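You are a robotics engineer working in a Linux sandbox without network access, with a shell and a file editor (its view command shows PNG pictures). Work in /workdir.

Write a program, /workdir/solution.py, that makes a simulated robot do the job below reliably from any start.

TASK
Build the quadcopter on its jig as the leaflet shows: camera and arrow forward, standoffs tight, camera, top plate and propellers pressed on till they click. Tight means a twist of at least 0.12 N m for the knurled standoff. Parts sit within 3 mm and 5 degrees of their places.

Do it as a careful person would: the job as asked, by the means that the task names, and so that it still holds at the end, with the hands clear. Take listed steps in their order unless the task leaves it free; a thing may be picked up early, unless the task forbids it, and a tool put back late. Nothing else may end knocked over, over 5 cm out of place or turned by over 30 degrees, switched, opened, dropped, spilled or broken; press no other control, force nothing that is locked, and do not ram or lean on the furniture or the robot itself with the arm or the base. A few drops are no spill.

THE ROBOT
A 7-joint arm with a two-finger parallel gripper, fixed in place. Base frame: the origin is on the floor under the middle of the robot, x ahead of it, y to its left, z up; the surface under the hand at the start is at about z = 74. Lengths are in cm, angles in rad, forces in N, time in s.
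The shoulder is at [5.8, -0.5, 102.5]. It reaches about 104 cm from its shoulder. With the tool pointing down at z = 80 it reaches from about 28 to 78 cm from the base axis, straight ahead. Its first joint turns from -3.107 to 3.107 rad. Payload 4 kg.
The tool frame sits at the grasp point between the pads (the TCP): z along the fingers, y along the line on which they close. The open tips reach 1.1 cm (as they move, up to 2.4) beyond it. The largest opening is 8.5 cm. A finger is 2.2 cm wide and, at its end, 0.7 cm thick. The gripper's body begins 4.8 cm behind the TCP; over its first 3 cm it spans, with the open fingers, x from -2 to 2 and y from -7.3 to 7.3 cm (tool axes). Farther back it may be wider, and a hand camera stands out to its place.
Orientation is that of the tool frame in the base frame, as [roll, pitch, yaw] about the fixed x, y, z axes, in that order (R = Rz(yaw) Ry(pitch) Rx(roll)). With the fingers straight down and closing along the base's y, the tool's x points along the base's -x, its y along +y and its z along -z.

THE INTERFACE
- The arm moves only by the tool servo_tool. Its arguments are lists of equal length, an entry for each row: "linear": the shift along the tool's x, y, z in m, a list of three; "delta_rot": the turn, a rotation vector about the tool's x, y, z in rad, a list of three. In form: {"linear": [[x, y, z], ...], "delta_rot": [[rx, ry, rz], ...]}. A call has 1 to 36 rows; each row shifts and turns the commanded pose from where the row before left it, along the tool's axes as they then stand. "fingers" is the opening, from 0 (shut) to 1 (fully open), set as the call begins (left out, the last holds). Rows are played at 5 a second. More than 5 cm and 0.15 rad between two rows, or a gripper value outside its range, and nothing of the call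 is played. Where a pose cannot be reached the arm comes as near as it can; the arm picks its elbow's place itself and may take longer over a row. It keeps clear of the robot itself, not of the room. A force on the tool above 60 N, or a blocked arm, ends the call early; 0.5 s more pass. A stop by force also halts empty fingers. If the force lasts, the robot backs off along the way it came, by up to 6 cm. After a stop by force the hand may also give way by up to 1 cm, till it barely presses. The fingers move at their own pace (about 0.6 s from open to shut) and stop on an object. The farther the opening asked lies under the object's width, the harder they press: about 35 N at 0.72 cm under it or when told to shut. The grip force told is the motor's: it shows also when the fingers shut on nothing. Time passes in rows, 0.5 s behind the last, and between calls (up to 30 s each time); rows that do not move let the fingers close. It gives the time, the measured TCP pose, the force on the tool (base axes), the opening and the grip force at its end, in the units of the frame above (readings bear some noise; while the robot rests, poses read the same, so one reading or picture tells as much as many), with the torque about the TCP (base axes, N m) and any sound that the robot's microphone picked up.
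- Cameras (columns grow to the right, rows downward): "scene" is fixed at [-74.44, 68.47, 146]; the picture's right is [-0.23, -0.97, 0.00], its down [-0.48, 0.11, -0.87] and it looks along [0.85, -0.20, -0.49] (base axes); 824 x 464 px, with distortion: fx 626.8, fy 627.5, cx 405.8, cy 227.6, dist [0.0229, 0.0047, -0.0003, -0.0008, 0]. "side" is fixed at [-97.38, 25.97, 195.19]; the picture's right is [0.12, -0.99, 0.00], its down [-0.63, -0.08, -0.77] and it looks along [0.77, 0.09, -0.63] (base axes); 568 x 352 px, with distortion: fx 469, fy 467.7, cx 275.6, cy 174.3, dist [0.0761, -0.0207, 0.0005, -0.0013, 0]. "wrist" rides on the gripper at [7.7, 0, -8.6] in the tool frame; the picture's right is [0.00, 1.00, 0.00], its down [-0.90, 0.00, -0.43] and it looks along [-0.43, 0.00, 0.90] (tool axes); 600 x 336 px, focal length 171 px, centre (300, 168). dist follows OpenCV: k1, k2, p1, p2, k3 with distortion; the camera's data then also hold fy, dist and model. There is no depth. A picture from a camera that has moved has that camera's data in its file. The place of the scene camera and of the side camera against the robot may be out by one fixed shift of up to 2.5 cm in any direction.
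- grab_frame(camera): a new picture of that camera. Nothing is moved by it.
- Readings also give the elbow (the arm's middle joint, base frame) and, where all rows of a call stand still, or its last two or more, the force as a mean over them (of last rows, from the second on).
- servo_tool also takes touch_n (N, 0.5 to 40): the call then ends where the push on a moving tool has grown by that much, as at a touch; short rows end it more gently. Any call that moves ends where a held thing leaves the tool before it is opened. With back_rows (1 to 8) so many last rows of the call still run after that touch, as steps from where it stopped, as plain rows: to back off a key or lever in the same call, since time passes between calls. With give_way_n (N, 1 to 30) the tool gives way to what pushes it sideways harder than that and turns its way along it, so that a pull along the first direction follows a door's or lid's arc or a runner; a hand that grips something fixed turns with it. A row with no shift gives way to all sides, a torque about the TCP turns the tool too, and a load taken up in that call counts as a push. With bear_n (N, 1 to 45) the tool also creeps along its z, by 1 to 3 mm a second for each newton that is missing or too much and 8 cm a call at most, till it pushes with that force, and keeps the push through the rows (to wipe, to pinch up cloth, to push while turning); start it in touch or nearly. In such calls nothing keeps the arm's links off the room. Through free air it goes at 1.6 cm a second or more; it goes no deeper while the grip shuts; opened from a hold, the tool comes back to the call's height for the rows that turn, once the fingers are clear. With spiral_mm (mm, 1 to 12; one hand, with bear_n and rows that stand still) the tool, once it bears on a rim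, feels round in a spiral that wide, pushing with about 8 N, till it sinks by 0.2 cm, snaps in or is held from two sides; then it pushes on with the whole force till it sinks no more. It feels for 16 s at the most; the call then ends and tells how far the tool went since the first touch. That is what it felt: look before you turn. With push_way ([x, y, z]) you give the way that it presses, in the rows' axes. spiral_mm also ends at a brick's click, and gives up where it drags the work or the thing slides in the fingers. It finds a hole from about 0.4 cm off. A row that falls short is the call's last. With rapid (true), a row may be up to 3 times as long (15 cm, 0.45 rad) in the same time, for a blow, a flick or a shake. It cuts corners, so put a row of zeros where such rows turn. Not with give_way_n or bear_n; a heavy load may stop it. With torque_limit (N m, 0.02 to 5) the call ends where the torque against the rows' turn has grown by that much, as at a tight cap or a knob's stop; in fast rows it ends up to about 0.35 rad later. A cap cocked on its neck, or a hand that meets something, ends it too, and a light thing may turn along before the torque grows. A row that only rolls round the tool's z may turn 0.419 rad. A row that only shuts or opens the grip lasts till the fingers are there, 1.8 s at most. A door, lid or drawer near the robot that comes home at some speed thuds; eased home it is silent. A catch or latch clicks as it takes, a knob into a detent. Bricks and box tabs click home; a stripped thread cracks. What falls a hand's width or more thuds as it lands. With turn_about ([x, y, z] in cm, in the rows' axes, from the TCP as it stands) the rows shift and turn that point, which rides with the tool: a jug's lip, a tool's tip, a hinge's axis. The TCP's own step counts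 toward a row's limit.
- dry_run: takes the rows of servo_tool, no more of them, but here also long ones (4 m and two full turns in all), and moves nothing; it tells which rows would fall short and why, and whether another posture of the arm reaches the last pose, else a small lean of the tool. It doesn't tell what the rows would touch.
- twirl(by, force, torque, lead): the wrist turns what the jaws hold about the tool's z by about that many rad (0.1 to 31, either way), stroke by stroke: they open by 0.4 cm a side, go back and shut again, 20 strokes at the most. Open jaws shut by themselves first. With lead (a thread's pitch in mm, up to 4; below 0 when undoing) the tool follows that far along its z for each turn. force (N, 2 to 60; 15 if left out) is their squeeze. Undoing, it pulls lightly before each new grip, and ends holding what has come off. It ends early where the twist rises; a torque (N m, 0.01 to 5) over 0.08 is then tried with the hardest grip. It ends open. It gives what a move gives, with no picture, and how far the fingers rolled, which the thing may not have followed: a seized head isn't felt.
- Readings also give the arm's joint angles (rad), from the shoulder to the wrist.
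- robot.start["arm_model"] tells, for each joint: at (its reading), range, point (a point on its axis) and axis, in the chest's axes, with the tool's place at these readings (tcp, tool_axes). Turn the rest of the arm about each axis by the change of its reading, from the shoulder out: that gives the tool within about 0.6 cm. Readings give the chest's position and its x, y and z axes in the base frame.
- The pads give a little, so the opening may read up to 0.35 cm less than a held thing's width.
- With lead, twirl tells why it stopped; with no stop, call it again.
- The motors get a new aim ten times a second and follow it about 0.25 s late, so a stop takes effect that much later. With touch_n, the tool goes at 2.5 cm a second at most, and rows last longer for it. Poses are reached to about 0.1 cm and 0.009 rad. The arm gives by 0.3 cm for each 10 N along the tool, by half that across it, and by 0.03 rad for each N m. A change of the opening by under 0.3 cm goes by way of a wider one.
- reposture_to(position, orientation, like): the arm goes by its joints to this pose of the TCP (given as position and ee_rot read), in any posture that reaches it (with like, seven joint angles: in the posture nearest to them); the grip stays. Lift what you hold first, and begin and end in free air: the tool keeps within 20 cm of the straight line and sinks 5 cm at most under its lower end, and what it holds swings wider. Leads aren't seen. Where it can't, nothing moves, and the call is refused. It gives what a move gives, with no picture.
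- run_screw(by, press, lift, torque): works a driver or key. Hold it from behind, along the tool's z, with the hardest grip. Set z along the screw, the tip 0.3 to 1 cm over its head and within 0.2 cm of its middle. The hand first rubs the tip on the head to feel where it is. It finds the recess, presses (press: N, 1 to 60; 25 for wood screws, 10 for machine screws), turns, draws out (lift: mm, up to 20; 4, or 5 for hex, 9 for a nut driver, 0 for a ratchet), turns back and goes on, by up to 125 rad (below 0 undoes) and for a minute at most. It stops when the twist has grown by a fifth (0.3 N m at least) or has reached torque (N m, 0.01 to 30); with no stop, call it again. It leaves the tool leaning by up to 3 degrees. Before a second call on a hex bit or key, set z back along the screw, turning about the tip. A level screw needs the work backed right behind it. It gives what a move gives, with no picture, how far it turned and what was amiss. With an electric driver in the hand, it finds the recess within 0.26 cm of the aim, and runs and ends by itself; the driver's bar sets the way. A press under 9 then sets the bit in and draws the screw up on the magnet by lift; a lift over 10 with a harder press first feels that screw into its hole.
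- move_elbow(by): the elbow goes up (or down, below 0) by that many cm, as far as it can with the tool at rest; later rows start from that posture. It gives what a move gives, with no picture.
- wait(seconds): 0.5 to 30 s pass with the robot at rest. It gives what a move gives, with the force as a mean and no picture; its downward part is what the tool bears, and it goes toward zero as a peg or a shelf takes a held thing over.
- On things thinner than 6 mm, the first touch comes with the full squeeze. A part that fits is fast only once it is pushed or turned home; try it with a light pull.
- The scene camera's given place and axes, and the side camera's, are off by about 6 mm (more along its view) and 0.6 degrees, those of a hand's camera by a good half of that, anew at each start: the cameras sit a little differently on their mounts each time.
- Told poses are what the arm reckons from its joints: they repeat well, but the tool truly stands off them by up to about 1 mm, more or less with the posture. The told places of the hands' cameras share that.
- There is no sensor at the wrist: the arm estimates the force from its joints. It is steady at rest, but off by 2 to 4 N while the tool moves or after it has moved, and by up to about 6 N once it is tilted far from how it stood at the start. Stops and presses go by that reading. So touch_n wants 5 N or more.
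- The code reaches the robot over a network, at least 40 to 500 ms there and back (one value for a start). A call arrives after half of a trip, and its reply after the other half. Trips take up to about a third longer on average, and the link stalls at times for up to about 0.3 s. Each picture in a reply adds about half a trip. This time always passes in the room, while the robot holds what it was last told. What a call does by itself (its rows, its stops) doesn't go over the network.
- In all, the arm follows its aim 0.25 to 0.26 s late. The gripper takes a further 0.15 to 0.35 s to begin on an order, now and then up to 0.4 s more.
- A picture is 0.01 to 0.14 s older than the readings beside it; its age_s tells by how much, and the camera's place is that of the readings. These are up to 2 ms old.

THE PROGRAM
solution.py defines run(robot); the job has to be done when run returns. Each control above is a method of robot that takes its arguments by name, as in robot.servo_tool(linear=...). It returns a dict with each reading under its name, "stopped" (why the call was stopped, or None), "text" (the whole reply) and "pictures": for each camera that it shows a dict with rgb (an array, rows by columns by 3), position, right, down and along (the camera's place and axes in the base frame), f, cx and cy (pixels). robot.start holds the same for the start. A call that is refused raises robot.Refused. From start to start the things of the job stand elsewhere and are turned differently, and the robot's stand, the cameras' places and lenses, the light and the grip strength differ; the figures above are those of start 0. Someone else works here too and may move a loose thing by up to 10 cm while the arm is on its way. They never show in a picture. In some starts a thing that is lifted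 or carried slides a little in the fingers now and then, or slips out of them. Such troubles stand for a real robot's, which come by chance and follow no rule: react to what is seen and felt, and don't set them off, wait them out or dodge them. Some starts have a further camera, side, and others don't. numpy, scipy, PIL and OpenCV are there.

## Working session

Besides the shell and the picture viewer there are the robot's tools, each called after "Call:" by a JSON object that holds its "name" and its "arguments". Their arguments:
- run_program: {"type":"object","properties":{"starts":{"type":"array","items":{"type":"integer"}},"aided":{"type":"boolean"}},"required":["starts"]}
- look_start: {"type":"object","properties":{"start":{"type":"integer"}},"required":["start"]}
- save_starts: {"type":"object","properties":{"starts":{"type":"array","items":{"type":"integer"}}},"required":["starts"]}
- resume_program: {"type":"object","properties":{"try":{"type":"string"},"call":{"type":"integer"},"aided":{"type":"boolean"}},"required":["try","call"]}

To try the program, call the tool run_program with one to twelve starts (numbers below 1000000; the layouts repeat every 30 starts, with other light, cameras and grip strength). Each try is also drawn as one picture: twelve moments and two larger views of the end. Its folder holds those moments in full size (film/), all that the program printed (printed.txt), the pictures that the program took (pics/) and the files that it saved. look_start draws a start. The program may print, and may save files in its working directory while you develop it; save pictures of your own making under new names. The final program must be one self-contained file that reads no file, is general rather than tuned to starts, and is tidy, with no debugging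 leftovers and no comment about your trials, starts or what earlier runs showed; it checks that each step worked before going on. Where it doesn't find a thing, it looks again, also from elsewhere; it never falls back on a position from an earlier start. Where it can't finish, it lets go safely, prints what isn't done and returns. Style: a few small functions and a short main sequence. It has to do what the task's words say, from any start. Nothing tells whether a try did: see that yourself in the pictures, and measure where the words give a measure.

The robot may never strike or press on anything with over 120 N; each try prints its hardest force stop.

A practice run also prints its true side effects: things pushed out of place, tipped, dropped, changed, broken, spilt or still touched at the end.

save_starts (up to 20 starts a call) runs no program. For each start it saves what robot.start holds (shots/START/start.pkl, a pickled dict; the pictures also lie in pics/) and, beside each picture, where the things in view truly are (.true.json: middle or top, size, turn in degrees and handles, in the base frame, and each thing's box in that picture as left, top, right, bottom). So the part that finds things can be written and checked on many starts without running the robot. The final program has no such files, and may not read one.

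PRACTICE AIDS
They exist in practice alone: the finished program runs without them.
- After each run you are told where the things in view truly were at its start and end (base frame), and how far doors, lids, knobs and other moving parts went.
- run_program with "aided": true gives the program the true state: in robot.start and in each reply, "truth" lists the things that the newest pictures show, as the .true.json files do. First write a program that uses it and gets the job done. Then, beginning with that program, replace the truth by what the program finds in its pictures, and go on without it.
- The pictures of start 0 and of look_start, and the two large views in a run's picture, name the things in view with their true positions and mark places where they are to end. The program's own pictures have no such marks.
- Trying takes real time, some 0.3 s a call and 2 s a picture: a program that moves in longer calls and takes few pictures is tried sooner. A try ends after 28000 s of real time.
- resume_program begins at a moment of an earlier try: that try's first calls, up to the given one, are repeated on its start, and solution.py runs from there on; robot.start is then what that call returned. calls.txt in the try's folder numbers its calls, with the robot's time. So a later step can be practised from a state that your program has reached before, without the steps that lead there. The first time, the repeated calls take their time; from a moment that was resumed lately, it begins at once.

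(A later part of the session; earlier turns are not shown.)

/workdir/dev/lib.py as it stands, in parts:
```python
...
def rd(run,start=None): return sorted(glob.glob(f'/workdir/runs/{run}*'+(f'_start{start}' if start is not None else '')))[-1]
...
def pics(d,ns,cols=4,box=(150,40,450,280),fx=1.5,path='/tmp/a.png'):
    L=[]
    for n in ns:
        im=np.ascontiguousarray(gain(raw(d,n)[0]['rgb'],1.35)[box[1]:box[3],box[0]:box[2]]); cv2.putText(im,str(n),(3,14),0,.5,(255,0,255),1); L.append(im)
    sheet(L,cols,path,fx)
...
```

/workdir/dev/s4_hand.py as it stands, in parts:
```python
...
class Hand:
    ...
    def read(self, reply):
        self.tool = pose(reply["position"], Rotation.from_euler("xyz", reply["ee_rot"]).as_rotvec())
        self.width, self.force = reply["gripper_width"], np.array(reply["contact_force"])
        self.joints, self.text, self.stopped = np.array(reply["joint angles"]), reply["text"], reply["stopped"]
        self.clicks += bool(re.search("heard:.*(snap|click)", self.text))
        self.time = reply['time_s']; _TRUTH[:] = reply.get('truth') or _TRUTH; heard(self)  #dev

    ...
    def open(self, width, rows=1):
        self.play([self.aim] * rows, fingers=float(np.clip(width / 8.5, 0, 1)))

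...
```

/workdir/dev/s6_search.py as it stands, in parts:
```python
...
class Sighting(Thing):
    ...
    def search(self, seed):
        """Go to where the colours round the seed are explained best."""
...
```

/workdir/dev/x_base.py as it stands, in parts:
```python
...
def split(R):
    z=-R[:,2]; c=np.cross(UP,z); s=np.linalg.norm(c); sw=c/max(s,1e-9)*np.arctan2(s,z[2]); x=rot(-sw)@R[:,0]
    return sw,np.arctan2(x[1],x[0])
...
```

```bash
cd /workdir/dev && cat s1_shapes.py s2_parts.py
```

```text
import re
from collections import Counter, namedtuple
from contextlib import suppress
from functools import cached_property, lru_cache
from itertools import product

import numpy as np
import cv2
from scipy.spatial import ConvexHull
from scipy.spatial.transform import Rotation

# Lengths are in cm, angles in rad, poses are 4 x 4 matrices.

X, Y, Z = np.eye(3)
QUARTERS = np.pi / 2 * np.arange(4)
DIAGONALS = QUARTERS + np.pi / 4


# ---------------------------------------------------------------- poses

def pose(at=(0, 0, 0), turn=(0, 0, 0)):
    T = np.eye(4)
    T[:3, :3], T[:3, 3] = Rotation.from_rotvec(np.array(turn, float)).as_matrix(), at
    return T


def yawed(angle):
    return pose(turn=angle * Z)


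def inv(T):
    return np.linalg.inv(T)


def place(T, points):
    return np.asarray(points) @ T[:3, :3].T + T[:3, 3]


def shifted(T, by):
    T = T.copy()
    T[..., :3, 3] += by
    return T


def about(point, turns):
    return [pose(point, turn) @ pose(-point) for turn in turns]


def turn_of(T):
    return Rotation.from_matrix(T[:3, :3]).as_rotvec()


def unit(v):
    return v / np.maximum(np.linalg.norm(v, axis=-1, keepdims=True), 1e-9)


def norm(v):
    return np.linalg.norm(v, axis=-1)


def wrap(angle):
    return (angle + np.pi) % (2 * np.pi) - np.pi


def polar(radius, angle, z=0.0):
    return np.array([radius * np.cos(angle), radius * np.sin(angle), z])


def ramp(value, low, high):
    return np.clip((value - low) / (high - low), 0, 1)


def tilt_of(T):
    return np.arccos(np.clip(T[2, 2], -1, 1))


def swing(a, b):
    """The shortest turn that takes direction a to direction b."""
    axis = np.cross(a, b)
    return unit(axis) * np.arctan2(norm(axis), a @ b)


# ---------------------------------------------------------------- shapes

PAINTS = RED, BLUE, GREEN, ORANGE, DARK, GOLD, BEIGE, WHITE, GREY, PAPER, MIXED = range(11)
VIVID, BRIGHT = PAINTS[:BEIGE], [RED, BLUE, GREEN, ORANGE, GOLD]


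def box(x, y, z, paint):
    return np.array([[a, b, c] for a in x for b in y for c in z], float), paint


def disc(radius, z, paint, at=(0, 0), top=None, sides=24):
    angles = np.arange(sides) * 2 * np.pi / sides
    return np.array([polar(r, a, h) + [*at, 0] for r, h in zip((radius, top or radius), z) for a in angles]), paint


def lobe(reach, radius, z, paint):
    tip = [polar(radius, a) + reach * X for a in np.linspace(-np.pi / 2, np.pi / 2, 13)]
    return np.array([p + h * Z for p in tip + [radius * Y, -radius * Y] for h in z]), paint


def moved(T, *pieces):
    return [(place(T, corners), paint) for corners, paint in pieces]


def around(angles, *pieces):
    return [piece for angle in angles for piece in moved(yawed(angle), *pieces)]


def thinned(points, cell):
    return points[np.unique((points / cell).round(), axis=0, return_index=True)[1]]


class Shape:
    """A body of convex painted pieces, with points along its edges and over its skin."""

    def __init__(self, pieces, pitch=0.2):
        self.pieces, self.pitch, self.solids, edges, skin = pieces, pitch, [], [], []
        for number, (corners, paint) in enumerate(pieces):
            hull = ConvexHull(corners)
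            planes = hull.equations[np.unique(hull.equations.round(4), axis=0, return_index=True)[1]]
            middle = (corners.min(0) + corners.max(0)) / 2
            self.solids.append((planes, middle, norm(corners - middle).max(), paint))
            edges += [np.c_[e, np.full((len(e), 2), (paint, number))] for e in self.hull_edges(hull, pitch)]
            skin += [np.c_[s, np.full((len(s), 2), (paint, number))] for s in self.hull_skin(hull, pitch)]
        self.middles = np.array([solid[1] for solid in self.solids])
        self.radii = np.array([solid[2] for solid in self.solids])
        edges, skin = np.vstack(edges), np.vstack(skin)
        edges = edges[~self.buried(edges[:, :3] + 0.02 * unit(edges[:, 6:9] + edges[:, 9:12]))]
        skin = skin[~self.buried(skin[:, :3] + 0.02 * skin[:, 3:6])]
        self.edge, self.along, self.left, self.right = np.split(edges[:, :12], 4, axis=1)
        self.edge_paint, self.edge_piece = edges[:, 12:].astype(int).T
        self.skin, self.facing, self.skin_paint = skin[:, :3], skin[:, 3:6], skin[:, 6].astype(int)
        self.corners = np.vstack([corners for corners, _ in pieces])
        self.middle = (self.corners.min(0) + self.corners.max(0)) / 2
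        self.radius = norm(self.corners - self.middle).max()
        self.cloud = thinned(np.vstack([self.edge, self.skin]), 0.3)

    @staticmethod
    def hull_edges(hull, pitch):
        for i, (corners, neighbours) in enumerate(zip(hull.simplices, hull.neighbors)):
            for k, j in enumerate(neighbours):
                left, right = hull.equations[[i, j], :3]
                if i < j and left @ right < 0.99999:
                    a, b = hull.points[np.delete(corners, k)]
                    n = max(1, round(norm(b - a) / pitch))
                    points = a + np.outer(np.arange(n) + 0.5, b - a) / n
                    yield np.c_[points, np.tile(np.r_[unit(b - a), left, right], (n, 1))]

    @staticmethod
    def hull_skin(hull, pitch):
        chance = np.random.default_rng(0)
        for (a, b, c), plane in zip(hull.points[hull.simplices], hull.equations):
            n = int(norm(np.cross(b - a, c - a)) / 2 / pitch ** 2 + chance.random())
            yield np.c_[chance.dirichlet((1, 1, 1), n) @ [a, b, c], np.tile(plane[:3], (n, 1))]

    def depth(self, points):
        """How far the points are outside the body, at the least (below 0: inside)."""
        least = np.full(len(points), np.inf)
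        for planes, middle, radius, _ in self.solids:
            least = np.minimum(least, (points @ planes[:, :3].T + planes[:, 3]).max(1))
        return least

    def buried(self, points):
        return self.depth(points) < 0

    def cast(self, eye, rays):
        """Distance to, and paint of, the first piece on each unit ray (inf and GREY where there is none)."""
        first, paints = np.full(len(rays), np.inf), np.full(len(rays), GREY)
        to = self.middles - eye
        near = (to ** 2).sum(1)[:, None] - (to @ rays.T) ** 2 < self.radii[:, None] ** 2
        for k in np.flatnonzero(near.any(1)):
            planes, _, _, paint = self.solids[k]
            which = np.flatnonzero(near[k])
            slope = rays[which] @ planes[:, :3].T + 1e-12
            cut = -(planes[:, :3] @ eye + planes[:, 3]) / slope
            enter = np.where(slope < 0, cut, 0).max(1)
            hit = (enter < np.where(slope > 0, cut, np.inf).min(1)) & (enter < first[which])
            first[which[hit]], paints[which[hit]] = enter[hit], paint
        return first, paints


# ---------------------------------------------------------------- the kit
# A part's frame lies in the middle of its underside, x forward. An arm's lies in the middle of the airframe.

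def arrow(tail, neck, point, shaft, head, z, paint):
    tip = np.array([[x, y, h] for x, y in ((neck, head), (neck, -head), (point, 0)) for h in z])
    return [box((tail, neck), (-shaft, shaft), z, paint), (tip, paint)]


def plate(radius, lobes, thick):
    return [disc(radius, (0, thick), DARK, sides=36), *around(DIAGONALS, lobe(4.5, lobes, (0, thick), DARK))]


def pins(angles, reach, radius, z):
    return around(angles, disc(radius, z, MIXED, (reach, 0), sides=6))


def jig_pieces():
    return [disc(3.39, (.6, 2.5), BEIGE, sides=48), *around(DIAGONALS, disc(1.09, (.6, 2.78), BEIGE, (14, 0))),
            *arrow(6.3, 7.8, 9.27, .37, 1.05, (.6, .63), DARK)]


def rack_pieces():
    """The racks that are screwed to the bench round the jig."""
    tray = [box((-13, 12), (-32.4, -20.6), (0, .4), BEIGE),
            *(box((-12, 11), (y - .5, y + .5), (.4, 1.5), BEIGE) for y in (-31.7, -21.7))]
    strip = [box((-8, 10.9), (-40.7, -38.4), (0, .4), BEIGE),
             *(disc(.2, (.4, 1.5), BEIGE, (x, -39.5), sides=6) for x in (-5.75, -.95, 3.85, 8.65))]
    pucks = [box((-8.45, -4.55), (19.7, 38.7), (0, .4), BEIGE), *(disc(1.9, (.4, 1.8), BEIGE, (-6.5, y)) for y in (23, 35.4))]
    blocks = [box((7.6, 9.5), (15.7, 28.7), (0, .4), BEIGE),
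              *(box((7.5, 9.6), (y - 1.05, y + 1.05), (.4, 1.2), BEIGE) for y in (18.55, 25.95))]
    rail = [box((17.75, 20.05), (-26.1, 26.1), (0, .4), BEIGE),
            *(disc(r, (.4, h), BEIGE, (18.9, y), sides=8) for y in (-24, -8, 8, 24) for r, h in ((.55, 1.1), (.2, 1.8)))]
    return [box((-11.5, 11.5), (-11.5, 11.5), (0, .6), GREY), *tray, *strip, *pucks, *blocks, *rail]


def sheet_pieces(height):
    return moved(pose(turn=-np.pi / 6 * Y), box((-.1, 0), (-21, 21), (0, height), PAPER))


def leaflet_pieces():
    """The lower part of the leaflet, which leans back, and the bare bench round its foot."""
    sides = [box((-4, 0), y, (-.1, 0), GREY) for y in ((21, 25), (-25, -21))]
    return [*sheet_pieces(8), box((0, 4), (-25, 25), (-.1, 0), GREY), *sides]


def leaflet_room():
    return [(np.array([[x, y, z] for x, z in ((.8, 0), (-14.8, 28), (-18, 28), (-18, 0)) for y in (-22, 22)]), PAPER)]


def clutter_pieces():
    """The room that the goggles and the tape measure take up, at the back of the bench."""
    return [box((-44, -27), (-59, -40), (0, 7), GREY), box((-47, -31), (45, 61), (0, 8), GREY)]


def bottom_pieces():
    return plate(2.9, 1.3, .27) + pins(DIAGONALS, 4.5, .2, (.27, 4.9))


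def top_pieces():
    return [*plate(2.61, 1.11, .2), disc(2, (.2, 1.48), WHITE, sides=36)]


def standoff_pieces():
    return [disc(.59, (0, 1.82), GOLD), disc(.8, (1.82, 3.18), GOLD), disc(.28, (-.03, 3.21), MIXED, sides=8)]


def cradle_pieces():
    walls = around([0, np.pi], box((-1, 1), (1, 1.3), (.2, 1.1), GOLD), box((1, 1.3), (-1, 1), (.2, .6), GOLD))
    return moved(pose(5.6 * X), *walls)


def clamp_pieces():
    nose = box((0, 6.97), (-1.42, 1.42), (0, .2), DARK)
    return [*plate(2.92, 1.31, .2), nose, *cradle_pieces(), *pins(DIAGONALS, 2.157, .14, (.2, 2.2))]


def arm_pieces(paint):
    motor = [disc(1.6, (0, .4), DARK), disc(1.25, (.4, .9), DARK), disc(1.41, (.9, 2.05), paint),
             disc(1.41, (2.05, 2.4), paint, top=1.05), disc(1, (2.4, 2.43), MIXED, sides=12),
             disc(.25, (2.4, 3.2), MIXED, sides=6)]
    return [box((1.37, 13), (-.9, .9), (0, .5), DARK), box((6.5, 12.5), (-.91, .91), (.02, .73), paint),
            *moved(pose(14 * X), *motor)]


def camera_pieces():
    body = [box((-.96, .96), (-.89, .89), (0, 2.04), ORANGE)]
    return body + moved(pose(1.28 * Z, np.pi / 2 * Y), disc(.61, (.96, 2.08), DARK))


def board_pieces(paint, sleeves, rails):
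    return [box((-1.85, 1.85), (-1.85, 1.85), (.15, .34), paint),
            *around(QUARTERS, disc(.355, (0, .75), sleeves, (1.52, 1.52), sides=12)),
            *around([0, np.pi], box((-1.05, 1.05), (1.35, 1.85), (.15, .77), rails))]


def controller_pieces():
    capacitor = moved(pose((-2.27, 0, .41), np.pi / 2 * X), disc(.4, (-.78, .78), GOLD, sides=12))
    return [*board_pieces(BLUE, BLUE, BLUE), *capacitor]


def flight_pieces():
    return [*board_pieces(GREEN, GOLD, WHITE), box((-1.1, 1.1), (-.78, .78), (.34, .77), GREEN),
            *arrow(-1.02, 0, 1.02, .28, .74, (.77, .8), WHITE)]


def propeller_pieces(paint):
    hand = 1 if paint == RED else -1
    ribs = [np.array([[x, side * half, .48 + side * hand * rise + skin] for side in (-1, 1) for skin in (-.04, .04)])
            for x, half, rise in ((.85, .39, .16), (2.7, .79, .25), (4.5, .66, .15), (5.7, .46, .08), (6.35, .13, .02))]
    blade = [(np.vstack(pair), paint) for pair in zip(ribs, ribs[1:])]
    hub = [disc(.9, (0, 1.27), paint), disc(.9, (1.27, 1.75), paint, top=.49), disc(.28, (-.025, 0), DARK, sides=16)]
    return hub + around([0, np.pi], *blade)


def reach_of_tips(width):
    """How far the fingertips stand beyond the TCP at this opening."""
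    return np.sqrt(5.75 ** 2 - (width / 2 - 0.56) ** 2) - 3.38


@lru_cache(200)
def hand_shape(width, cameras=True):
    y, z = width / 2, reach_of_tips(width)

    def slab(half, *section):
        return np.array([[x, *corner] for x in (-half, half) for corner in section]), DARK

    finger = [slab(1.1, (y, z), (y + .7, z), (y + .7, z - 3.8), (y, z - 3.8)),
              slab(.75, (y + .7, z - .7), (y + 1.3, z - 1.3), (y + 1.6, z - 3.8), (y + .7, z - 3.8)),
              slab(1.4, (y + .1, z - 3.8), (y + 1.6, z - 3.8), (y + 3.2, z - 5.4), (6.6, -9.5), (.5, -9.5), (.5, -8))]
    body = [box((-3.1, 3.1), (-2, 2), (-9, -6.9), DARK), disc(4.4, (-31, -9), DARK, sides=12)]
    housings = [box((3, 10), (-1.8, 1.8), (-13, -7.6), DARK), box((3, 8), (-4.8, 4.8), (-18, -14), DARK)]
    return Shape(around([0, np.pi], *finger) + body + housings * cameras, 2.0)


class Kind:
    """A kind of part.
    entry: its height over the seat when it first meets the airframe; stop: where it may come to rest unforced.
    clicks: it is pressed on. spins: it sits on one round post. turns: the turns about z that leave it as it is.
    rests: the ways it can lie. steady: the tilt from which it rights itself. guises: poses that look much like it."""

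    def __init__(self, name, pieces, paint, handles, entry, stop=0.3, clicks=False, spins=False, turns=(0,), rests=(),
                 steady=0, guises=(), pitch=0.2):
        self.name, self.shape, self.paint, self.handles = name, Shape(pieces, pitch), paint, handles
        self.entry, self.stop, self.clicks, self.spins = entry, stop, clicks, spins
        self.steady, self.guises = steady, guises
        self.turns = np.array([yawed(turn) for turn in turns])
        self.rests = np.array([np.eye(4), *(pose(turn=turn) for turn in rests)])
        self.area = self.shape.facing[:, 2].clip(0).sum() * pitch ** 2
        self.squarish = len(turns) == 1 and norm(self.shape.middle[:2]) < 2

    def rest_of(self, T):
        """The way of lying that is nearest to a pose."""
        return self.rests[(self.rests[:, 2, :3] @ T[2, :3]).argmax()]


# A handle is a pair of lines for the pads. Its frame lies midway between their lower ends, y across, z along them.
Handle = namedtuple("Handle", "frame width height cost")


def handle(at, across, width, height, cost=0, up=Z):
    frame = pose(at)
    frame[:3, :3] = np.c_[np.cross(across, up), across, up]
    return [Handle(frame, width, height, cost)]


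def round_handle(at, *measures):
    return [h for angle in np.arange(12) * np.pi / 12 for h in handle(at, polar(1, angle), *measures)]


def pin_handles(reach, z, *measures):
    return [h for angle in QUARTERS for h in handle(polar(reach, angle, z), polar(1, angle + np.pi / 2), *measures)]


def flat_handles(x, z, thick, half):
    """Across the thickness of a part that lies on its side."""
    return [h for side in (-1, 1) for h in handle((x, -side * half, z), Z, thick, 2 * half, .5, side * Y)]


def board_handles(back):
    corners = [h for side in (-1, 1) for h in handle(.1 * Z, unit(X + side * Y), 5, .65, 1)]
    return handle(.1 * Z, Y, 3.7, .67) + handle(((1.85 - back) / 2, 0, .05), X, 1.85 + back, .5, .8) + corners


def arm(colour, paint):
    sleeve = [h for x, cost in ((7.8, 0), (9.2, .05), (10.6, .1)) for h in handle((x, 0, .05), Y, 1.82, .68, cost)]
    root = handle((3, 0, .05), Y, 1.8, .45, .8) + handle((5, 0, .05), Y, 1.8, .45, .8)
    handles = sleeve + root + round_handle((14, 0, .85), 2.82, 1.2, .5) + flat_handles(9.5, .37, .73, .6)
    return Kind(f"{colour} arm", arm_pieces(paint), paint, handles, 4.6, rests=SIDEWAYS, steady=.55,
                guises=[pose(x * X) for x in (-1.2, -.6, .6, 1.2)])


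def propeller(colour, paint):
    hub = round_handle(.1 * Z, 1.8, 1.17) + handle(.8 * Z, X, 1.8, .47, .5) + handle(1.2 * Z, Y, 1.8, 1.2, .5, -Z)
    handles = hub + flat_handles(0, .87, 1.75, .5)
    return Kind(f"{colour} propeller", propeller_pieces(paint), paint, handles, .95, clicks=True, spins=True,
                turns=QUARTERS[::2], rests=SIDEWAYS + [2.28 * X, -2.28 * X] + OVER, steady=.35,
                guises=about(.6 * Z, np.outer(np.arange(1, 8) * np.pi / 4, X)), pitch=.15)


SIDEWAYS, ENDWAYS, OVER = [np.pi / 2 * X, -np.pi / 2 * X], [np.pi / 2 * Y, -np.pi / 2 * Y], [np.pi * X]
TURNED = [yawed(quarter) for quarter in QUARTERS[1:]]
CUBE = [turn for turn in Rotation.create_group("O").as_rotvec() if norm(turn) > 1]
BOTTOM = Kind("bottom plate", bottom_pieces(), DARK, pin_handles(3.18, 2, 6.76, 2.9), .6, turns=QUARTERS)
CLAMP = Kind("clamp plate", clamp_pieces(), DARK,
             pin_handles(1.4, .7, 3.33, 1.5) + handle((5.6, 0, .3), Y, 2.6, .8, .6)
             + handle(.7 * Z, unit(X + Y), 4.6, 1.5, .4) + handle(.7 * Z, unit(X - Y), 4.6, 1.5, .4), 4.1, guises=TURNED)
STANDOFF = Kind("standoff", standoff_pieces(), GOLD,
                round_handle(1.9 * Z, 1.6, 1.28) + round_handle(3 * Z, 1.6, 1.15, 1, -Z) + flat_handles(0, 1.59, 3.18, .55),
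                3.9, .7, spins=True, turns=np.arange(12) * np.pi / 6, rests=SIDEWAYS + OVER,
                guises=about(1.59 * Z, OVER), pitch=.12)
CAMERA = Kind("camera", camera_pieces(), ORANGE,
              handle(.7 * Z, Y, 1.78, 1.34) + handle(1.4 * Z, Y, 1.78, 1.4, 0, -Z) + handle((.56, 0, .7), X, 3.04, 1.2, .8),
              .9, clicks=True, rests=SIDEWAYS + ENDWAYS + OVER, steady=.5, guises=about(1.02 * Z, CUBE), pitch=.12)
CONTROLLER = Kind("speed controller", controller_pieces(), BLUE, board_handles(2.67), 2.4, guises=TURNED, pitch=.15)
FLIGHT = Kind("flight controller", flight_pieces(), GREEN, board_handles(1.85), 1.6, guises=TURNED, pitch=.15)
TOP = Kind("top plate", top_pieces(), DARK, round_handle(.35 * Z, 4, 1.13), .75, clicks=True, turns=QUARTERS)
ARMS = arm("blue", BLUE), arm("red", RED)
PROPELLERS = propeller("blue", BLUE), propeller("red", RED)

# The leaflet's steps: each part and its seat on the jig.
STEPS = [(BOTTOM, pose(2.5 * Z)),
         *((ARMS[k % 2], pose(2.78 * Z, angle * Z)) for k, angle in enumerate(DIAGONALS)),
         (CLAMP, pose(3.28 * Z)),
         *((STANDOFF, pose(polar(4.5, angle, 3.48))) for angle in DIAGONALS),
         (CAMERA, pose((5.6, 0, 3.6))), (CONTROLLER, pose(3.55 * Z)), (FLIGHT, pose(4.35 * Z)), (TOP, pose(6.72 * Z)),
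         *((PROPELLERS[k % 2], pose(polar(14, angle, 5.25), angle * Z)) for k, angle in enumerate(DIAGONALS))]
```

```bash
cd /workdir/dev && cut -c1-190 ../runs/017_start16/log.txt | head -150
```

```text
[1] jig 0.65 (50.5 43.1 74.34 y-135 t0)
[6]  joints [ 0.24  0.94 -0.81  1.07  0.31  1.23  1.22]
[7] calibrated (50.9 43.7 74.02 y-135 t0) [-1.7 -5.8 0.5 -0.1 -0.1 -0.0] [0.6 0.9 0. ] [0.63 0.56 0.8  0.75 0.65 0.81 0.71]
[8]  joints [ 1.39  0.76 -0.93  1.36  0.61  1.32  1.11]
[9]  joints [ 1.13  0.74 -0.88  1.36  0.56  1.3   1.15]
[10]  joints [ 0.88  0.71 -0.82  1.37  0.52  1.28  1.17]
[11]  joints [ 0.62  0.7  -0.78  1.37  0.49  1.26  1.19]
[12]  joints [ 0.38  0.68 -0.71  1.36  0.45  1.26  1.23]
[22] leaflet (-21.5 0.7 -0.00 y-12 t0) missing [('speed controller', 1)] weak [('flight controller', np.float64(0.23))]
[22] == bottom plate t 68 cpu 19
[25]  fit blue arm (-2.8 6.1 0.55 y-106 t0) sup 0.77 T(-1 0 0 t0)
[25]  plan aside at 10.6 -0.0 2.5 w 1.8 lean 0 cost 0.33
[26]  hover col 0.86 sup 0.66 n 206
[26]  fit blue arm (-2.8 6.1 0.58 y-106 t0) sup 0.77 T(-1 0 -0 t0)
[26]  shut 1.85 of 1.82 [-1. -0.  2.]
[27]  held [0.0 0.1 -0.1 -0.1 -1.4 0.1] sup 0.81 w 1.85 T(-0 1 -0 t0)
[28]  held [0.1 0.0 0.1 0.2 -0.2 0.0] sup 0.84 w 1.85 T(-0 -0 -0 t1)
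[28]  aside (18.0 -39.5 -0.00 y-90 t0) [0.8 1.6 0.7 0.5 0.4 0.3] [-2.  0.  3.]
[31]  fit red propeller (5.1 -3.1 0.53 y101 t0) sup 0.90 
[31]  plan aside at 0.0 -0.0 2.5 w 1.8 lean 0 cost 0.06
[32]  joints [ 0.47  1.   -0.73  1.32  0.7   1.07  1.52]
[32]  hover col 0.92 sup 0.83 n 170
[32]  fit red propeller (5.1 -3.1 0.56 y101 t0) sup 0.90 
[32]  shut 1.78 of 1.80 [-1. -1.  2.]
[33]  joints [ 0.46  0.98 -0.74  1.29  0.67  1.12  1.54]
[33]  held [-0.6 1.3 0.4 0.3 -0.2 0.1] sup 0.93 w 1.78 
[34]  held [0.3 -0.1 -0.1 0.6 -0.7 0.5] sup 0.87 w 1.78 
[34]  aside (18.0 42.0 0.02 y-108 t0) [0.6 0.2 -1.1 0.4 0.1 -0.4] [-1. -0.  3.]
[37]  fit bottom plate (8.4 16.2 1.77 y25 t14) sup 0.60 T(-1 0 0 t13)
[37]  plan direct at 3.2 -0.0 3.6 w 6.8 lean 0 cost 0.27
[38]  hover col 0.92 sup 0.65 n 196
[38]  fit bottom plate (8.4 16.2 1.79 y25 t14) sup 0.62 T(-1 0 0 t13)
[38]  shut 6.77 of 6.76 [-2.  1.  1.]
[39]  held [-0.8 0.5 0.1 0.3 0.7 0.2] sup 0.86 w 6.77 T(-1 1 -0 t13)
[40]  held [-0.0 -0.0 0.2 -0.1 -0.1 -0.0] sup 0.74 w 6.77 T(-1 1 0 t1)
[40]  down [0.9 0.8 6.0 0.2 -0.3 0.1] [-3.  0.  1.] stopped in row 5: TOUCH
[40]  bear 10 {'spiral_mm': 3} [-2.  1.  2.] the tool went since the first touch: [-0.11, -0.2, -0.7] / stopped in row 3: it sank and bears again, or is held from two sides
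[40]  after [-0.4 -1.2 -0.7 0.3 -0.3 0.1]
[41]  end [-0.6 -1.2 -1.9 -0.1 -0.4 0.2] sup 0.81 rival 0.00 col 0.85 T(-1 0 -1 t0)
[41] == blue arm t 216 cpu 26
[44]  fit blue arm (-12.9 -17.1 2.30 y-47 t8) sup 0.72 T(-1 0 -1 t9)
[44]  plan direct at 13.9 0.1 3.3 w 2.8 lean 10 cost 1.25
[45]  hover col 0.66 sup 0.65 n 236
[45]  fit blue arm (-12.9 -17.1 2.31 y-47 t8) sup 0.71 T(-1 0 -1 t9)
[45]  shut 2.81 of 2.82 [-1.  0.  4.]
[46]  held [0.1 -0.0 0.0 -0.3 1.0 1.2] sup 0.81 w 2.81 T(-1 -1 -0 t8)
[47]  held [-0.5 0.0 0.1 -0.5 0.9 0.3] sup 0.84 w 2.81 T(0 1 0 t1)
[47]  down [-0.3 -0.0 1.5 0.5 0.1 0.1] [-3. -1.  1.] stopped in row 21: TOUCH
[48]  end [-1.3 -0.8 -2.3 0.2 -0.4 0.7] sup 0.74 rival 0.74 col 0.56 T(-1 1 0 t0)
[48] == red arm t 261 cpu 29
[51]  fit red arm (9.8 -13.5 2.80 y-87 t9) sup 0.77 T(-1 -1 -0 t8)
[51]  plan direct at 7.8 0.0 2.5 w 1.8 lean 0 cost 0.69
[52]  hover col 0.70 sup 0.81 n 203
[52]  fit red arm (9.8 -13.5 2.82 y-87 t9) sup 0.79 T(-1 -1 -0 t8)
[52]  shut 1.85 of 1.82 [-1. -1.  2.]
[53]  held [-0.4 0.3 0.8 -0.6 -0.1 0.1] sup 0.84 w 1.85 T(-1 0 1 t9)
[54]  held [0.4 -0.1 -0.3 -0.6 0.0 0.0] sup 0.82 w 1.85 T(-1 0 -0 t0)
[54]  down [-0.1 0.6 0.1 -0.2 0.1 -0.1] [-2.  0.  2.] stopped in row 21: TOUCH
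[55]  end [0.6 0.7 0.4 -0.3 0.6 -0.3] sup 0.83 rival 0.78 col 0.74 T(-0 1 -0 t0)
[55] == blue arm t 305 cpu 31
[58]  fit blue arm (18.0 -39.5 0.03 y-90 t0) sup 0.84 T(-0 -0 -0 t0)
[58]  plan direct at 7.8 0.0 2.4 w 1.8 lean 0 cost 0.30
[59]  hover col 0.79 sup 0.75 n 205
[59]  fit blue arm (18.0 -39.5 0.03 y-90 t0) sup 0.83 T(-1 -1 -0 t0)
[59]  shut 1.89 of 1.82 [-2.  1.  3.]
[60]  held [-0.2 1.4 0.4 -0.0 0.0 -0.2] sup 0.84 w 1.85 T(-2 -1 -0 t0)
[61]  held [0.1 0.0 -0.2 0.2 -0.1 -0.0] sup 0.79 w 1.85 T(-2 -0 -1 t0)
[61]  down [0.1 0.2 0.3 -0.1 0.2 -0.1] [-1.  0.  4.] 
[62]  end [-0.2 1.0 1.1 0.6 -0.6 -0.5] sup 0.78 rival 0.64 col 0.79 T(-2 0 0 t0)
[62] == red arm t 348 cpu 34
[65]  fit red arm (12.8 -45.4 0.03 y172 t0) sup 0.91 T(-1 0 -0 t0)
[65]  plan direct at 3.0 -0.0 2.4 w 1.8 lean 0 cost 1.02
[66]  joints [ 1.29  1.25 -0.76  0.67  0.74  1.39  2.05]
[66]  hover col 0.79 sup 0.56 n 204
[66]  fit red arm (12.8 -45.4 0.03 y172 t0) sup 0.85 T(-1 0 -0 t0)
[66]  shut 1.81 of 1.80 [-1.  0.  2.]
[67]  joints [ 1.29  1.23 -0.76  0.66  0.71  1.41  2.06]
[67]  held [-1.2 0.7 1.3 0.2 -1.0 -0.2] sup 0.70 w 1.81 T(-1 -2 1 t0)
[68]  held [-0.2 0.0 -0.1 0.2 -0.2 0.1] sup 0.72 w 1.81 T(0 1 1 t1)
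[68]  down [0.3 0.7 44.2 0.1 -0.1 0.1] [-2.  0.  2.] stopped in row 6: TOUCH
[68]  bear 10 {'spiral_mm': 3} [-1.  0.  4.] the tool went since the first touch: [-0.01, -0.28, -0.35] / stopped in row 3: it sank and bears again, or is held from two sides
[68]  after [-1.4 -3.1 39.3 0.3 2.4 -2.2]
[68]  bear 10 {'spiral_mm': 3} [-3.  0.  2.] the tool went since the first touch: [-0.38, -0.36, -2.89] / stopped in row 3: it sank and bears again, or is held from two sides
[68]  after [-8.6 -7.1 7.6 -1.4 8.9 -1.3]
[68]  bear 10 {'spiral_mm': 3} [-4.  1.  8.] the tool went since the first touch: [-0.12, 0.13, -0.08]
[68]  after [-9.5 -5.5 6.6 -1.3 8.8 0.1]
[69]   wide 0.30 0.56
[69]  held [-3.8 -0.0 -3.3 -0.2 -3.3 0.1] sup 0.64 w 1.81 T(5 1 3 t4)
[69]  down [0.3 0.2 49.5 0.3 -0.1 0.1] [-2.  1.  3.] stopped in row 4: TOUCH
[69]  bear 10 {'spiral_mm': 3} [-3. -1.  2.] the tool went since the first touch: [-0.59, -0.07, -3.97] / stopped in row 3: it sank and bears again, or is held from two sides
[69]  after [-5.2 -0.6 9.9 -0.3 -1.1 0.0]
[69]  bear 10 {'spiral_mm': 3} [-3.  3.  8.] the tool went since the first touch: [0.14, 0.19, -0.12]
[69]  after [-2.7 2.2 7.6 0.3 -1.2 3.9]
[69]  bear 10 {'spiral_mm': 3} [-4.  3.  8.] the tool went since the first touch: [-0.47, -0.43, -0.42]
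[69]  after [-7.8 -3.6 3.2 -0.3 -0.7 3.7]
[70]  held [0.8 -0.2 -1.3 -0.5 2.0 -0.2] sup 0.68 w 1.81 T(5 1 1 t1)
[70]  down [-0.5 0.7 39.3 0.2 0.3 -0.3] [-1.  1. -0.] stopped in row 7: TOUCH
[70]  bear 10 {'spiral_mm': 3} [-2.  1.  4.] the tool went since the first touch: [-0.19, -0.04, -2.21] / stopped in row 3: it sank and bears again, or is held from two sides
[70]  after [-6.0 0.7 12.4 0.6 8.3 0.5]
[70]  bear 10 {'spiral_mm': 3} [-3.  0.  9.] the tool went since the first touch: [0.36, -0.81, -0.17]
[70]  after [-4.3 -7.7 9.6 0.5 9.1 0.7]
[70]  bear 10 {'spiral_mm': 3} [-2.  1.  7.] the tool went since the first touch: [-0.09, -0.81, -0.34]
[70]  after [-5.3 -17.0 6.0 0.8 8.7 -2.1]
[70] !! the part does not go on 
[70]  aside (15.8 -39.6 -0.00 y-82 t0) [0.8 -0.3 1.9 0.0 -0.0 -0.1] [-2.  0.  5.]
[73]  fit red arm (15.7 -39.0 0.02 y-82 t0) sup 0.85 T(-1 -1 -0 t0)
[73]  plan direct at 7.8 -0.0 2.4 w 1.8 lean 0 cost 0.15
[74]  hover col 0.82 sup 0.83 n 207
[74]  fit red arm (15.7 -39.0 0.02 y-82 t0) sup 0.85 T(-1 -1 -0 t0)
[74]  shut 1.85 of 1.82 [-2.  0.  5.]
[75]  held [-0.2 0.2 1.0 -0.1 -0.8 0.0] sup 0.81 w 1.85 T(0 -0 1 t0)
[76]  held [-0.3 -0.3 -1.1 -0.4 1.5 -0.5] sup 0.58 w 1.85 T(-0 0 -1 t1)
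[76]  down [-0.7 1.0 42.3 0.0 -0.0 -0.2] [-3.  0.  0.] stopped in row 6: TOUCH
[76]  bear 10 {'spiral_mm': 3} [-2.  0.  2.] the tool went since the first touch: [-0.16, -0.16, -1.32] / stopped in row 3: it sank and bears again, or is held from two sides
[76]  after [-3.8 -0.1 23.9 0.5 2.8 -0.2]
[76]  bear 10 {'spiral_mm': 3} [ 1. -2. 10.] the tool went since the first touch: [-0.3, 0.1, 0.0]
[76]  after [-7.2 -0.2 23.7 1.0 2.9 -1.4]
[77]   wide 0.51 0.51
[77]  held [-0.6 -0.1 -1.7 0.1 2.3 -0.4] sup 0.55 w 1.85 T(-0 0 -2 t1)
[77]  down [0.3 0.7 19.1 0.3 -0.3 -0.0] [-1.  0.  2.] stopped in row 16: TOUCH
[77]  bear 10 {'spiral_mm': 3} [-2.  0.  4.] the tool went since the first touch: [-0.18, 0.0, -0.79] / stopped in row 3: it sank and bears again, or is held from two sides
[77]  after [-0.0 0.7 15.9 -0.6 -5.5 -0.0]
[77]  bear 10 {'spiral_mm': 3} [-2. -3.  9.] the tool went since the first touch: [-0.25, -0.19, -0.03]
[77]  after [-3.4 0.3 15.2 -0.4 -5.4 0.2]
[78]   wide 0.49 0.49
[78]  held [-0.2 -0.0 -0.3 -0.2 2.4 0.1] sup 0.51 w 1.85 T(0 1 -3 t1)
[78]  down [0.3 1.1 18.0 0.0 -0.7 0.3] [-2.  0.  2.] stopped in row 17: TOUCH
[78]  bear 10 {'spiral_mm': 3} [-2. -0.  4.] the tool went since the first touch: [-0.18, 0.04, -0.77] / stopped in row 3: it sank and bears again, or is held from two sides
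[78]  after [-0.0 0.8 16.4 -0.8 -5.5 -0.0]
[78] !! the part does not go on 
[78]  aside (11.6 -54.4 2.03 y69 t62) [1.3 1.0 1.5 -0.1 -0.1 -0.2] [ 0. -0.  4.]
[81]  fit red arm (10.2 -54.0 0.03 y64 t0) sup 0.83 T(-1 -0 -0 t0)
[81]  plan direct at 7.8 -0.0 2.4 w 1.8 lean 0 cost 0.00
[82]  hover col 0.82 sup 0.76 n 207
[82]  fit red arm (10.2 -54.0 0.03 y64 t0) sup 0.83 T(-1 -0 -0 t0)
[82]  shut 1.89 of 1.82 [-1.  2.  4.]
[83]  held [-0.3 0.8 0.8 -0.3 -0.3 0.1] sup 0.80 w 1.89 T(-1 0 1 t0)
[84]   wide 0.51 0.51
[84]  held [0.1 -0.1 0.3 0.2 -0.4 -0.2] sup 0.52 w 1.85 T(-0 1 1 t0)
[84]  down [1.0 1.2 9.2 0.2 -0.2 0.2] [-1.  0.  2.] stopped in row 19: TOUCH
[84]  bear 10 {'spiral_mm': 3} [0. 0. 8.] the tool went since the first touch: [-0.28, 0.12, -0.37]
[84]  after [-1.8 4.9 6.3 0.3 -1.7 2.3]
[84]  bear 10 {'spiral_mm': 3} [-4. -1.  8.] the tool went since the first touch: [0.07, 0.21, -0.02]
[84]  after [-0.7 6.9 6.2 0.4 -1.7 2.6]
[85]   wide 0.54 0.54
[85]  held [-0.2 0.0 0.4 0.1 1.2 -0.1] sup 0.55 w 1.85 T(-0 1 1 t3)
[85]  down [0.5 0.3 7.7 0.1 -0.5 -0.1] [-2.  1.  1.] stopped in row 20: TOUCH
[85]  bear 10 {'spiral_mm': 3} [-0.  2. 10.] the tool went since the first touch: [0.0, 0.02, -0.44]
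[85]  after [0.7 5.0 3.6 0.4 -1.1 3.8]
[85]  bear 10 {'spiral_mm': 3} [-4. -6. 11.] the tool went since the first touch: [-0.1, 0.2, -0.13]
```

```bash
cd /workdir/dev && cut -c1-170 ../runs/017_start16/log.txt | sed -n 150,200p; python3 - <<'E'
from lib import *
d=rd('017',16)
pics(d,[55,62,67,68,69,70,76,77,84,85,86,87],cols=4,box=(170,30,430,260),fx=1.7)
E
```

```text
[85]  bear 10 {'spiral_mm': 3} [-4. -6. 11.] the tool went since the first touch: [-0.1, 0.2, -0.13]
[85]  after [-0.4 8.2 2.5 -0.5 -1.1 4.7]
[86]  end [-4.4 -2.2 4.1 -1.5 -5.7 5.1] sup 0.58 rival 0.60 col 0.48 T(-4 -2 9 t8)
[89]  end [-3.3 -1.9 8.9 -0.9 -8.1 5.2] sup 0.63 rival 0.61 col 0.55 T(-4 -2 9 t8)
[89] !! the part is not on its seat 
[92] look round [  2. -10.   1.] [('red ar', 0.46), ('speed ', 0.22), ('stando', 0.74), ('stando', 0.65), ('stando', 0.53)]
[95]  fit speed controller (11.3 -7.1 1.23 y47 t8) sup 0.29 
[95]  not found speed controller (10.7 -6.8 1.41 y36 t6) 0.3 
[98] look round [10. -7.  2.] [('red ar', 0.49), ('speed ', 0.09), ('stando', 0.6)]
[101]  fit red arm (-0.2 -0.6 4.92 y-40 t8) sup 0.64 T(0 0 0 t8)
[101]  plan direct at 7.8 -0.0 2.4 w 1.8 lean 0 cost 0.16
[102]  hover col 0.72 sup 0.33 n 175
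[102]  fit red arm (-0.2 -0.5 4.82 y-40 t8) sup 0.58 T(-0 -1 0 t9)
[102]  shut 1.89 of 1.82 [-1. -1.  2.]
[103]   wide 0.53 0.53
[103]  held [-1.0 1.0 0.8 0.8 0.2 -0.2] sup 0.55 w 1.89 T(-0 1 1 t9)
[104]   wide 0.51 0.52
[104]  held [0.0 0.1 0.3 0.4 -0.5 0.1] sup 0.52 w 1.89 T(-0 -0 1 t3)
[104]  down [-0.8 1.2 36.3 0.3 0.5 -0.0] [-2. -0.  2.] stopped in row 8: TOUCH
[104]  bear 10 {'spiral_mm': 3} [-1.  1.  2.] the tool went since the first touch: [-0.2, -0.05, -0.99] / stopped in row 3: it sank and bears again, or is held from two s
[104]  after [-4.3 0.6 23.8 0.9 2.1 -0.2]
[104]  bear 10 {'spiral_mm': 3} [-1. -1. 10.] the tool went since the first touch: [-0.35, 0.25, -0.01]
[104]  after [-7.8 5.3 23.7 1.4 2.2 1.6]
[105]  held [0.1 0.0 0.5 0.2 -1.2 0.2] sup 0.58 w 1.89 T(0 1 2 t1)
[105]  down [0.6 0.4 47.6 0.5 -0.5 -0.2] [-1.  0.  3.] stopped in row 4: TOUCH
[105]  bear 10 {'spiral_mm': 3} [-0. -0.  2.] the tool went since the first touch: [-0.2, 0.0, -1.08] / stopped in row 3: it sank and bears again, or is held from two sid
[105]  after [1.0 0.1 45.9 0.3 -7.3 -0.9]
[106]   wide 0.48 0.49
[106]  held [-0.2 -0.3 -1.5 -0.2 4.1 -0.4] sup 0.53 w 1.85 T(-1 1 0 t5)
[106]  down [0.4 -0.0 49.4 0.1 -0.3 -0.3] [-0. -1.  2.] stopped in row 4: TOUCH
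[106]  bear 10 {'spiral_mm': 3} [-2.  1.  3.] the tool went since the first touch: [-0.07, -0.09, -0.88] / stopped in row 3: it sank and bears again, or is held from two 
[106]  after [2.3 -0.2 50.1 0.4 -7.5 -0.2]
[106] !! the part does not go on 
[106]  aside (15.6 -39.6 -0.00 y-81 t0) [-0.3 0.9 1.4 0.3 0.0 -0.3] [-2.  2.  4.]
[109]  fit speed controller (-0.0 -12.2 2.57 y88 t38) sup 0.25 
[109]  not found speed controller (11.4 -7.2 1.19 y47 t4) 0.3 
[112] look round [11. -7.  2.] [('red pr', 0.56), ('speed ', 0.13), ('stando', 0.71)]
[115]  fit red propeller (-1.9 0.8 2.00 y142 t90) sup 0.00 
[115]  not found red propeller (-1.9 0.8 2.00 y142 t90) 0.55 
[118] look round [-1.  1.  2.] [('red ar', 0.61), ('speed ', 0.75), ('blue p', 0.23), ('camera', 0.61), ('stando', 0.48), ('stando', 0.51)]
[121]  fit blue propeller (-1.1 -11.7 1.37 y72 t20) sup 0.19 
[121]  not found blue propeller (-1.3 -13.8 1.53 y80 t30) 0.3 
[124] look round [ -2. -14.   2.] [('red ar', 0.62), ('blue p', 0.14), ('stando', 0.68), ('stando', 0.66), ('stando', 0.48)]
[127]  fit blue propeller (-1.8 -12.0 2.74 y72 t104) sup 0.20 
[127]  not found blue propeller (-0.9 -12.2 1.42 y73 t17) 0.3 
[130] look round [ -1. -12.   2.] [('red ar', 0.63), ('blue p', 0.14), ('stando', 0.65), ('stando', 0.69), ('stando', 0.5)]
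[133]  fit blue propeller (-0.8 -13.0 1.59 y-97 t28) sup 0.23 
[133]  not found blue propeller (-1.2 -11.5 2.88 y80 t149) 0.3 
[136] look round [ -1. -11.   2.] [('red ar', 0.66), ('blue p', 0.16), ('stando', 0.65), ('stando', 0.63), ('stando', 0.45)]
[139]  fit blue propeller (9.9 -4.0 1.18 y-42 t15) sup 0.22 
[139]  not found blue propeller (10.9 -5.0 1.03 y-48 t13) 0.3 
```

View /tmp/a.png

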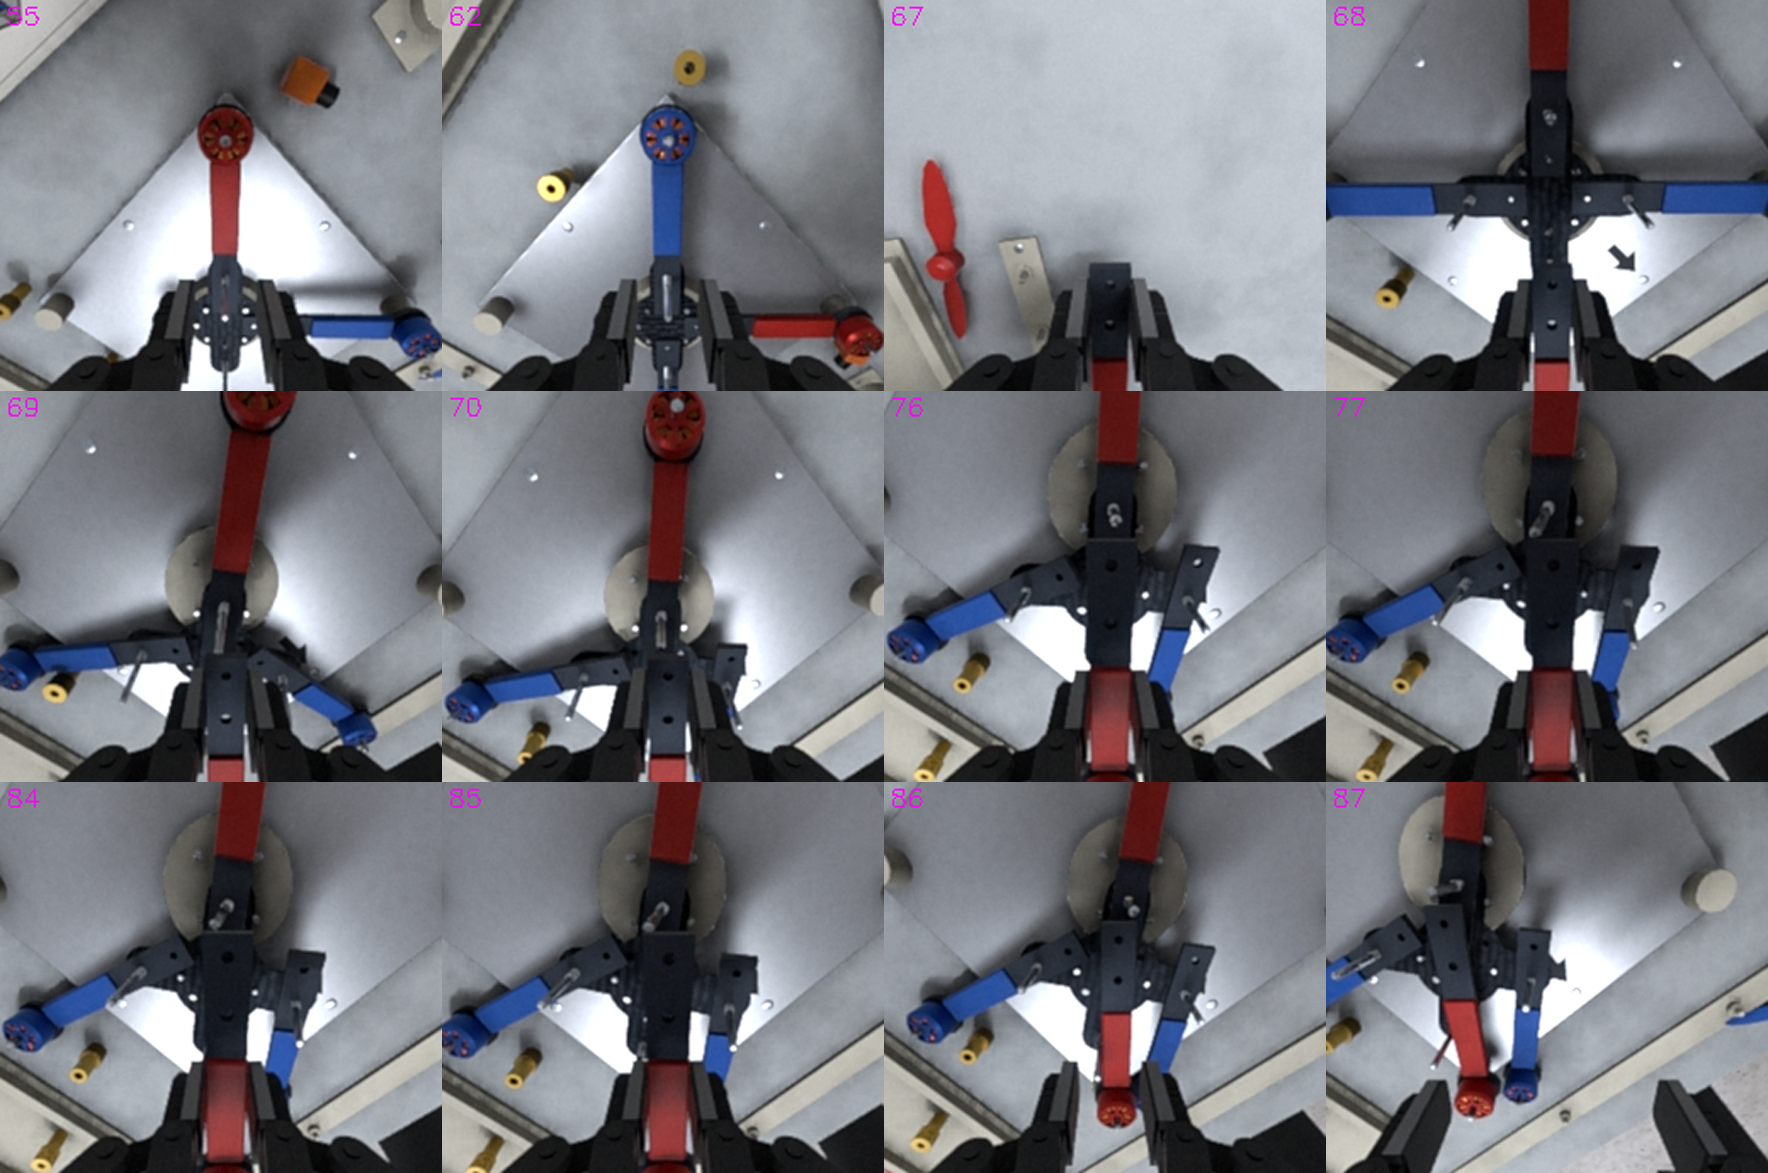

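```bash
cd /workdir/dev && python3 - <<'E'
import glob,re,collections
st=collections.defaultdict(list)
for d in sorted(glob.glob('/workdir/runs/01[47]*')):
    L=open(d+'/log.txt').read().split('\n'); cur=''; plan=''; seen=False
    for i,l in enumerate(L):
        m=re.match(r'\[(\d+)\] +(.*)',l)
        if not m: continue
        n,t=m.groups()
        if t.startswith('=='): cur=t[3:].split(' t ')[0].replace('blue ','').replace('red ','')
        if t.startswith('plan'): plan=t[12:40]; seen=False
        if t.startswith('down') and not seen:
            seen=True
            v=list(map(float,re.search(r'\[(.*?)\]',t).group(1).split()))
            hi=v[2]>(7 if cur=='standoff' else 3)
            st[cur].append(hi)
            if hi and cur in('arm','clamp plate','standoff','speed controller','flight controller','bottom plate'):
                aft=[re.search(r'\[(.*?)\]',x[5:]).group(1) for x in L[i+1:i+8] if ' after' in x and x.startswith(f'[{n}]')]
                print(d.split('/')[-1],n,cur,plan,v[:3],'->',aft)
print({k:(sum(v),len(v)) for k,v in st.items()})
E
```

```text
014_start6 72 clamp plate at -1.4 -0.0 3.0 w 3.3 lean  [0.9, 0.7, 40.4] -> ['-0.3 -1.0 -1.4 1.2 -1.1 -0.3']
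014_start6 139 speed controller at 0.0 -0.0 2.3 w 3.7 lean 0 [-0.4, -0.2, 20.8] -> ['0.0 -0.2 1.0 -0.6 0.1 1.3']
014_start6 145 flight controller at 0.0 -0.0 2.3 w 3.7 lean 0 [-0.5, 0.8, 12.7] -> ['-0.0 -0.8 0.7 -0.0 -0.4 0.5']
014_start8 37 bottom plate at 3.2 0.0 3.6 w 6.8 lean 0  [1.0, -0.9, 5.5] -> ['-0.1 0.5 -1.4 -0.4 -0.0 -0.3']
014_start8 62 arm at 9.2 0.0 2.4 w 1.8 lean 0  [-0.0, -0.1, 26.8] -> ['1.1 0.8 24.9 -0.2 -0.5 0.0']
014_start8 69 arm at 7.8 0.0 2.4 w 1.8 lean 0  [-0.1, -1.2, 9.7] -> ['1.2 9.0 0.5 1.3 -1.4 -4.0']
017_start11 160 speed controller at 0.0 -0.0 2.3 w 3.7 lean 0 [-1.1, 0.1, 21.2] -> ['-0.3 0.6 1.2 -0.1 -0.3 1.1']
017_start15 46 bottom plate at 3.2 0.0 3.6 w 6.8 lean 0  [1.3, 0.6, 5.6] -> ['-0.2 0.6 -1.3 -0.1 0.2 -0.0']
017_start15 135 speed controller at 0.0 -0.0 2.3 w 3.7 lean 0 [-0.0, -0.1, 20.5] -> ['0.8 0.8 0.3 0.1 0.2 -0.1']
017_start16 40 bottom plate at 3.2 -0.0 3.6 w 6.8 lean 0 [0.9, 0.8, 6.0] -> ['-0.4 -1.2 -0.7 0.3 -0.3 0.1']
017_start16 68 arm at 3.0 -0.0 2.4 w 1.8 lean 0 [0.3, 0.7, 44.2] -> ['-1.4 -3.1 39.3 0.3 2.4 -2.2', '-8.6 -7.1 7.6 -1.4 8.9 -1.3', '-9.5 -5.5 6.6 -1.3 8.8 0.1']
017_start16 76 arm at 7.8 -0.0 2.4 w 1.8 lean 0 [-0.7, 1.0, 42.3] -> ['-3.8 -0.1 23.9 0.5 2.8 -0.2', '-7.2 -0.2 23.7 1.0 2.9 -1.4']
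017_start16 84 arm at 7.8 -0.0 2.4 w 1.8 lean 0 [1.0, 1.2, 9.2] -> ['-1.8 4.9 6.3 0.3 -1.7 2.3', '-0.7 6.9 6.2 0.4 -1.7 2.6']
017_start16 104 arm at 7.8 -0.0 2.4 w 1.8 lean 0 [-0.8, 1.2, 36.3] -> ['-4.3 0.6 23.8 0.9 2.1 -0.2', '-7.8 5.3 23.7 1.4 2.2 1.6']
017_start16 148 arm at 7.7 -0.0 2.6 w 1.8 lean 1 [0.5, 0.5, 46.0] -> ['0.9 -0.1 44.7 0.2 -4.4 -0.5']
017_start16 159 arm at 10.6 -0.0 2.4 w 1.8 lean  [0.9, 1.0, 36.9] -> ['-5.6 0.7 26.2 0.1 0.2 -1.5', '-2.4 0.8 25.3 0.3 0.5 0.7']
017_start16 167 arm at 7.8 -0.0 2.4 w 1.8 lean 0 [0.7, 0.6, 27.1] -> ['2.3 0.2 27.1 0.4 -0.1 -0.1']
017_start17 151 flight controller at 0.0 -0.0 2.3 w 3.7 lean 0 [0.2, 1.1, 12.4] -> ['0.6 -1.0 0.6 -0.8 -0.0 -0.4']
017_start19 136 speed controller at 0.0 -0.0 2.3 w 3.7 lean 0 [-0.3, -0.2, 21.1] -> ['1.2 0.4 1.1 0.2 0.5 -0.1']
017_start2 83 arm at 7.8 0.0 2.4 w 1.8 lean 0  [1.6, 0.2, 46.2] -> ['0.8 1.8 0.5 0.5 -0.2 0.7']
{'bottom plate': (3, 23), 'arm': (10, 97), 'clamp plate': (1, 20), 'standoff': (0, 79), 'camera': (12, 22), 'speed controller': (4, 19), 'flight controller': (2, 19), 'top plate': (1, 19), 'propeller': (9, 80)}
```

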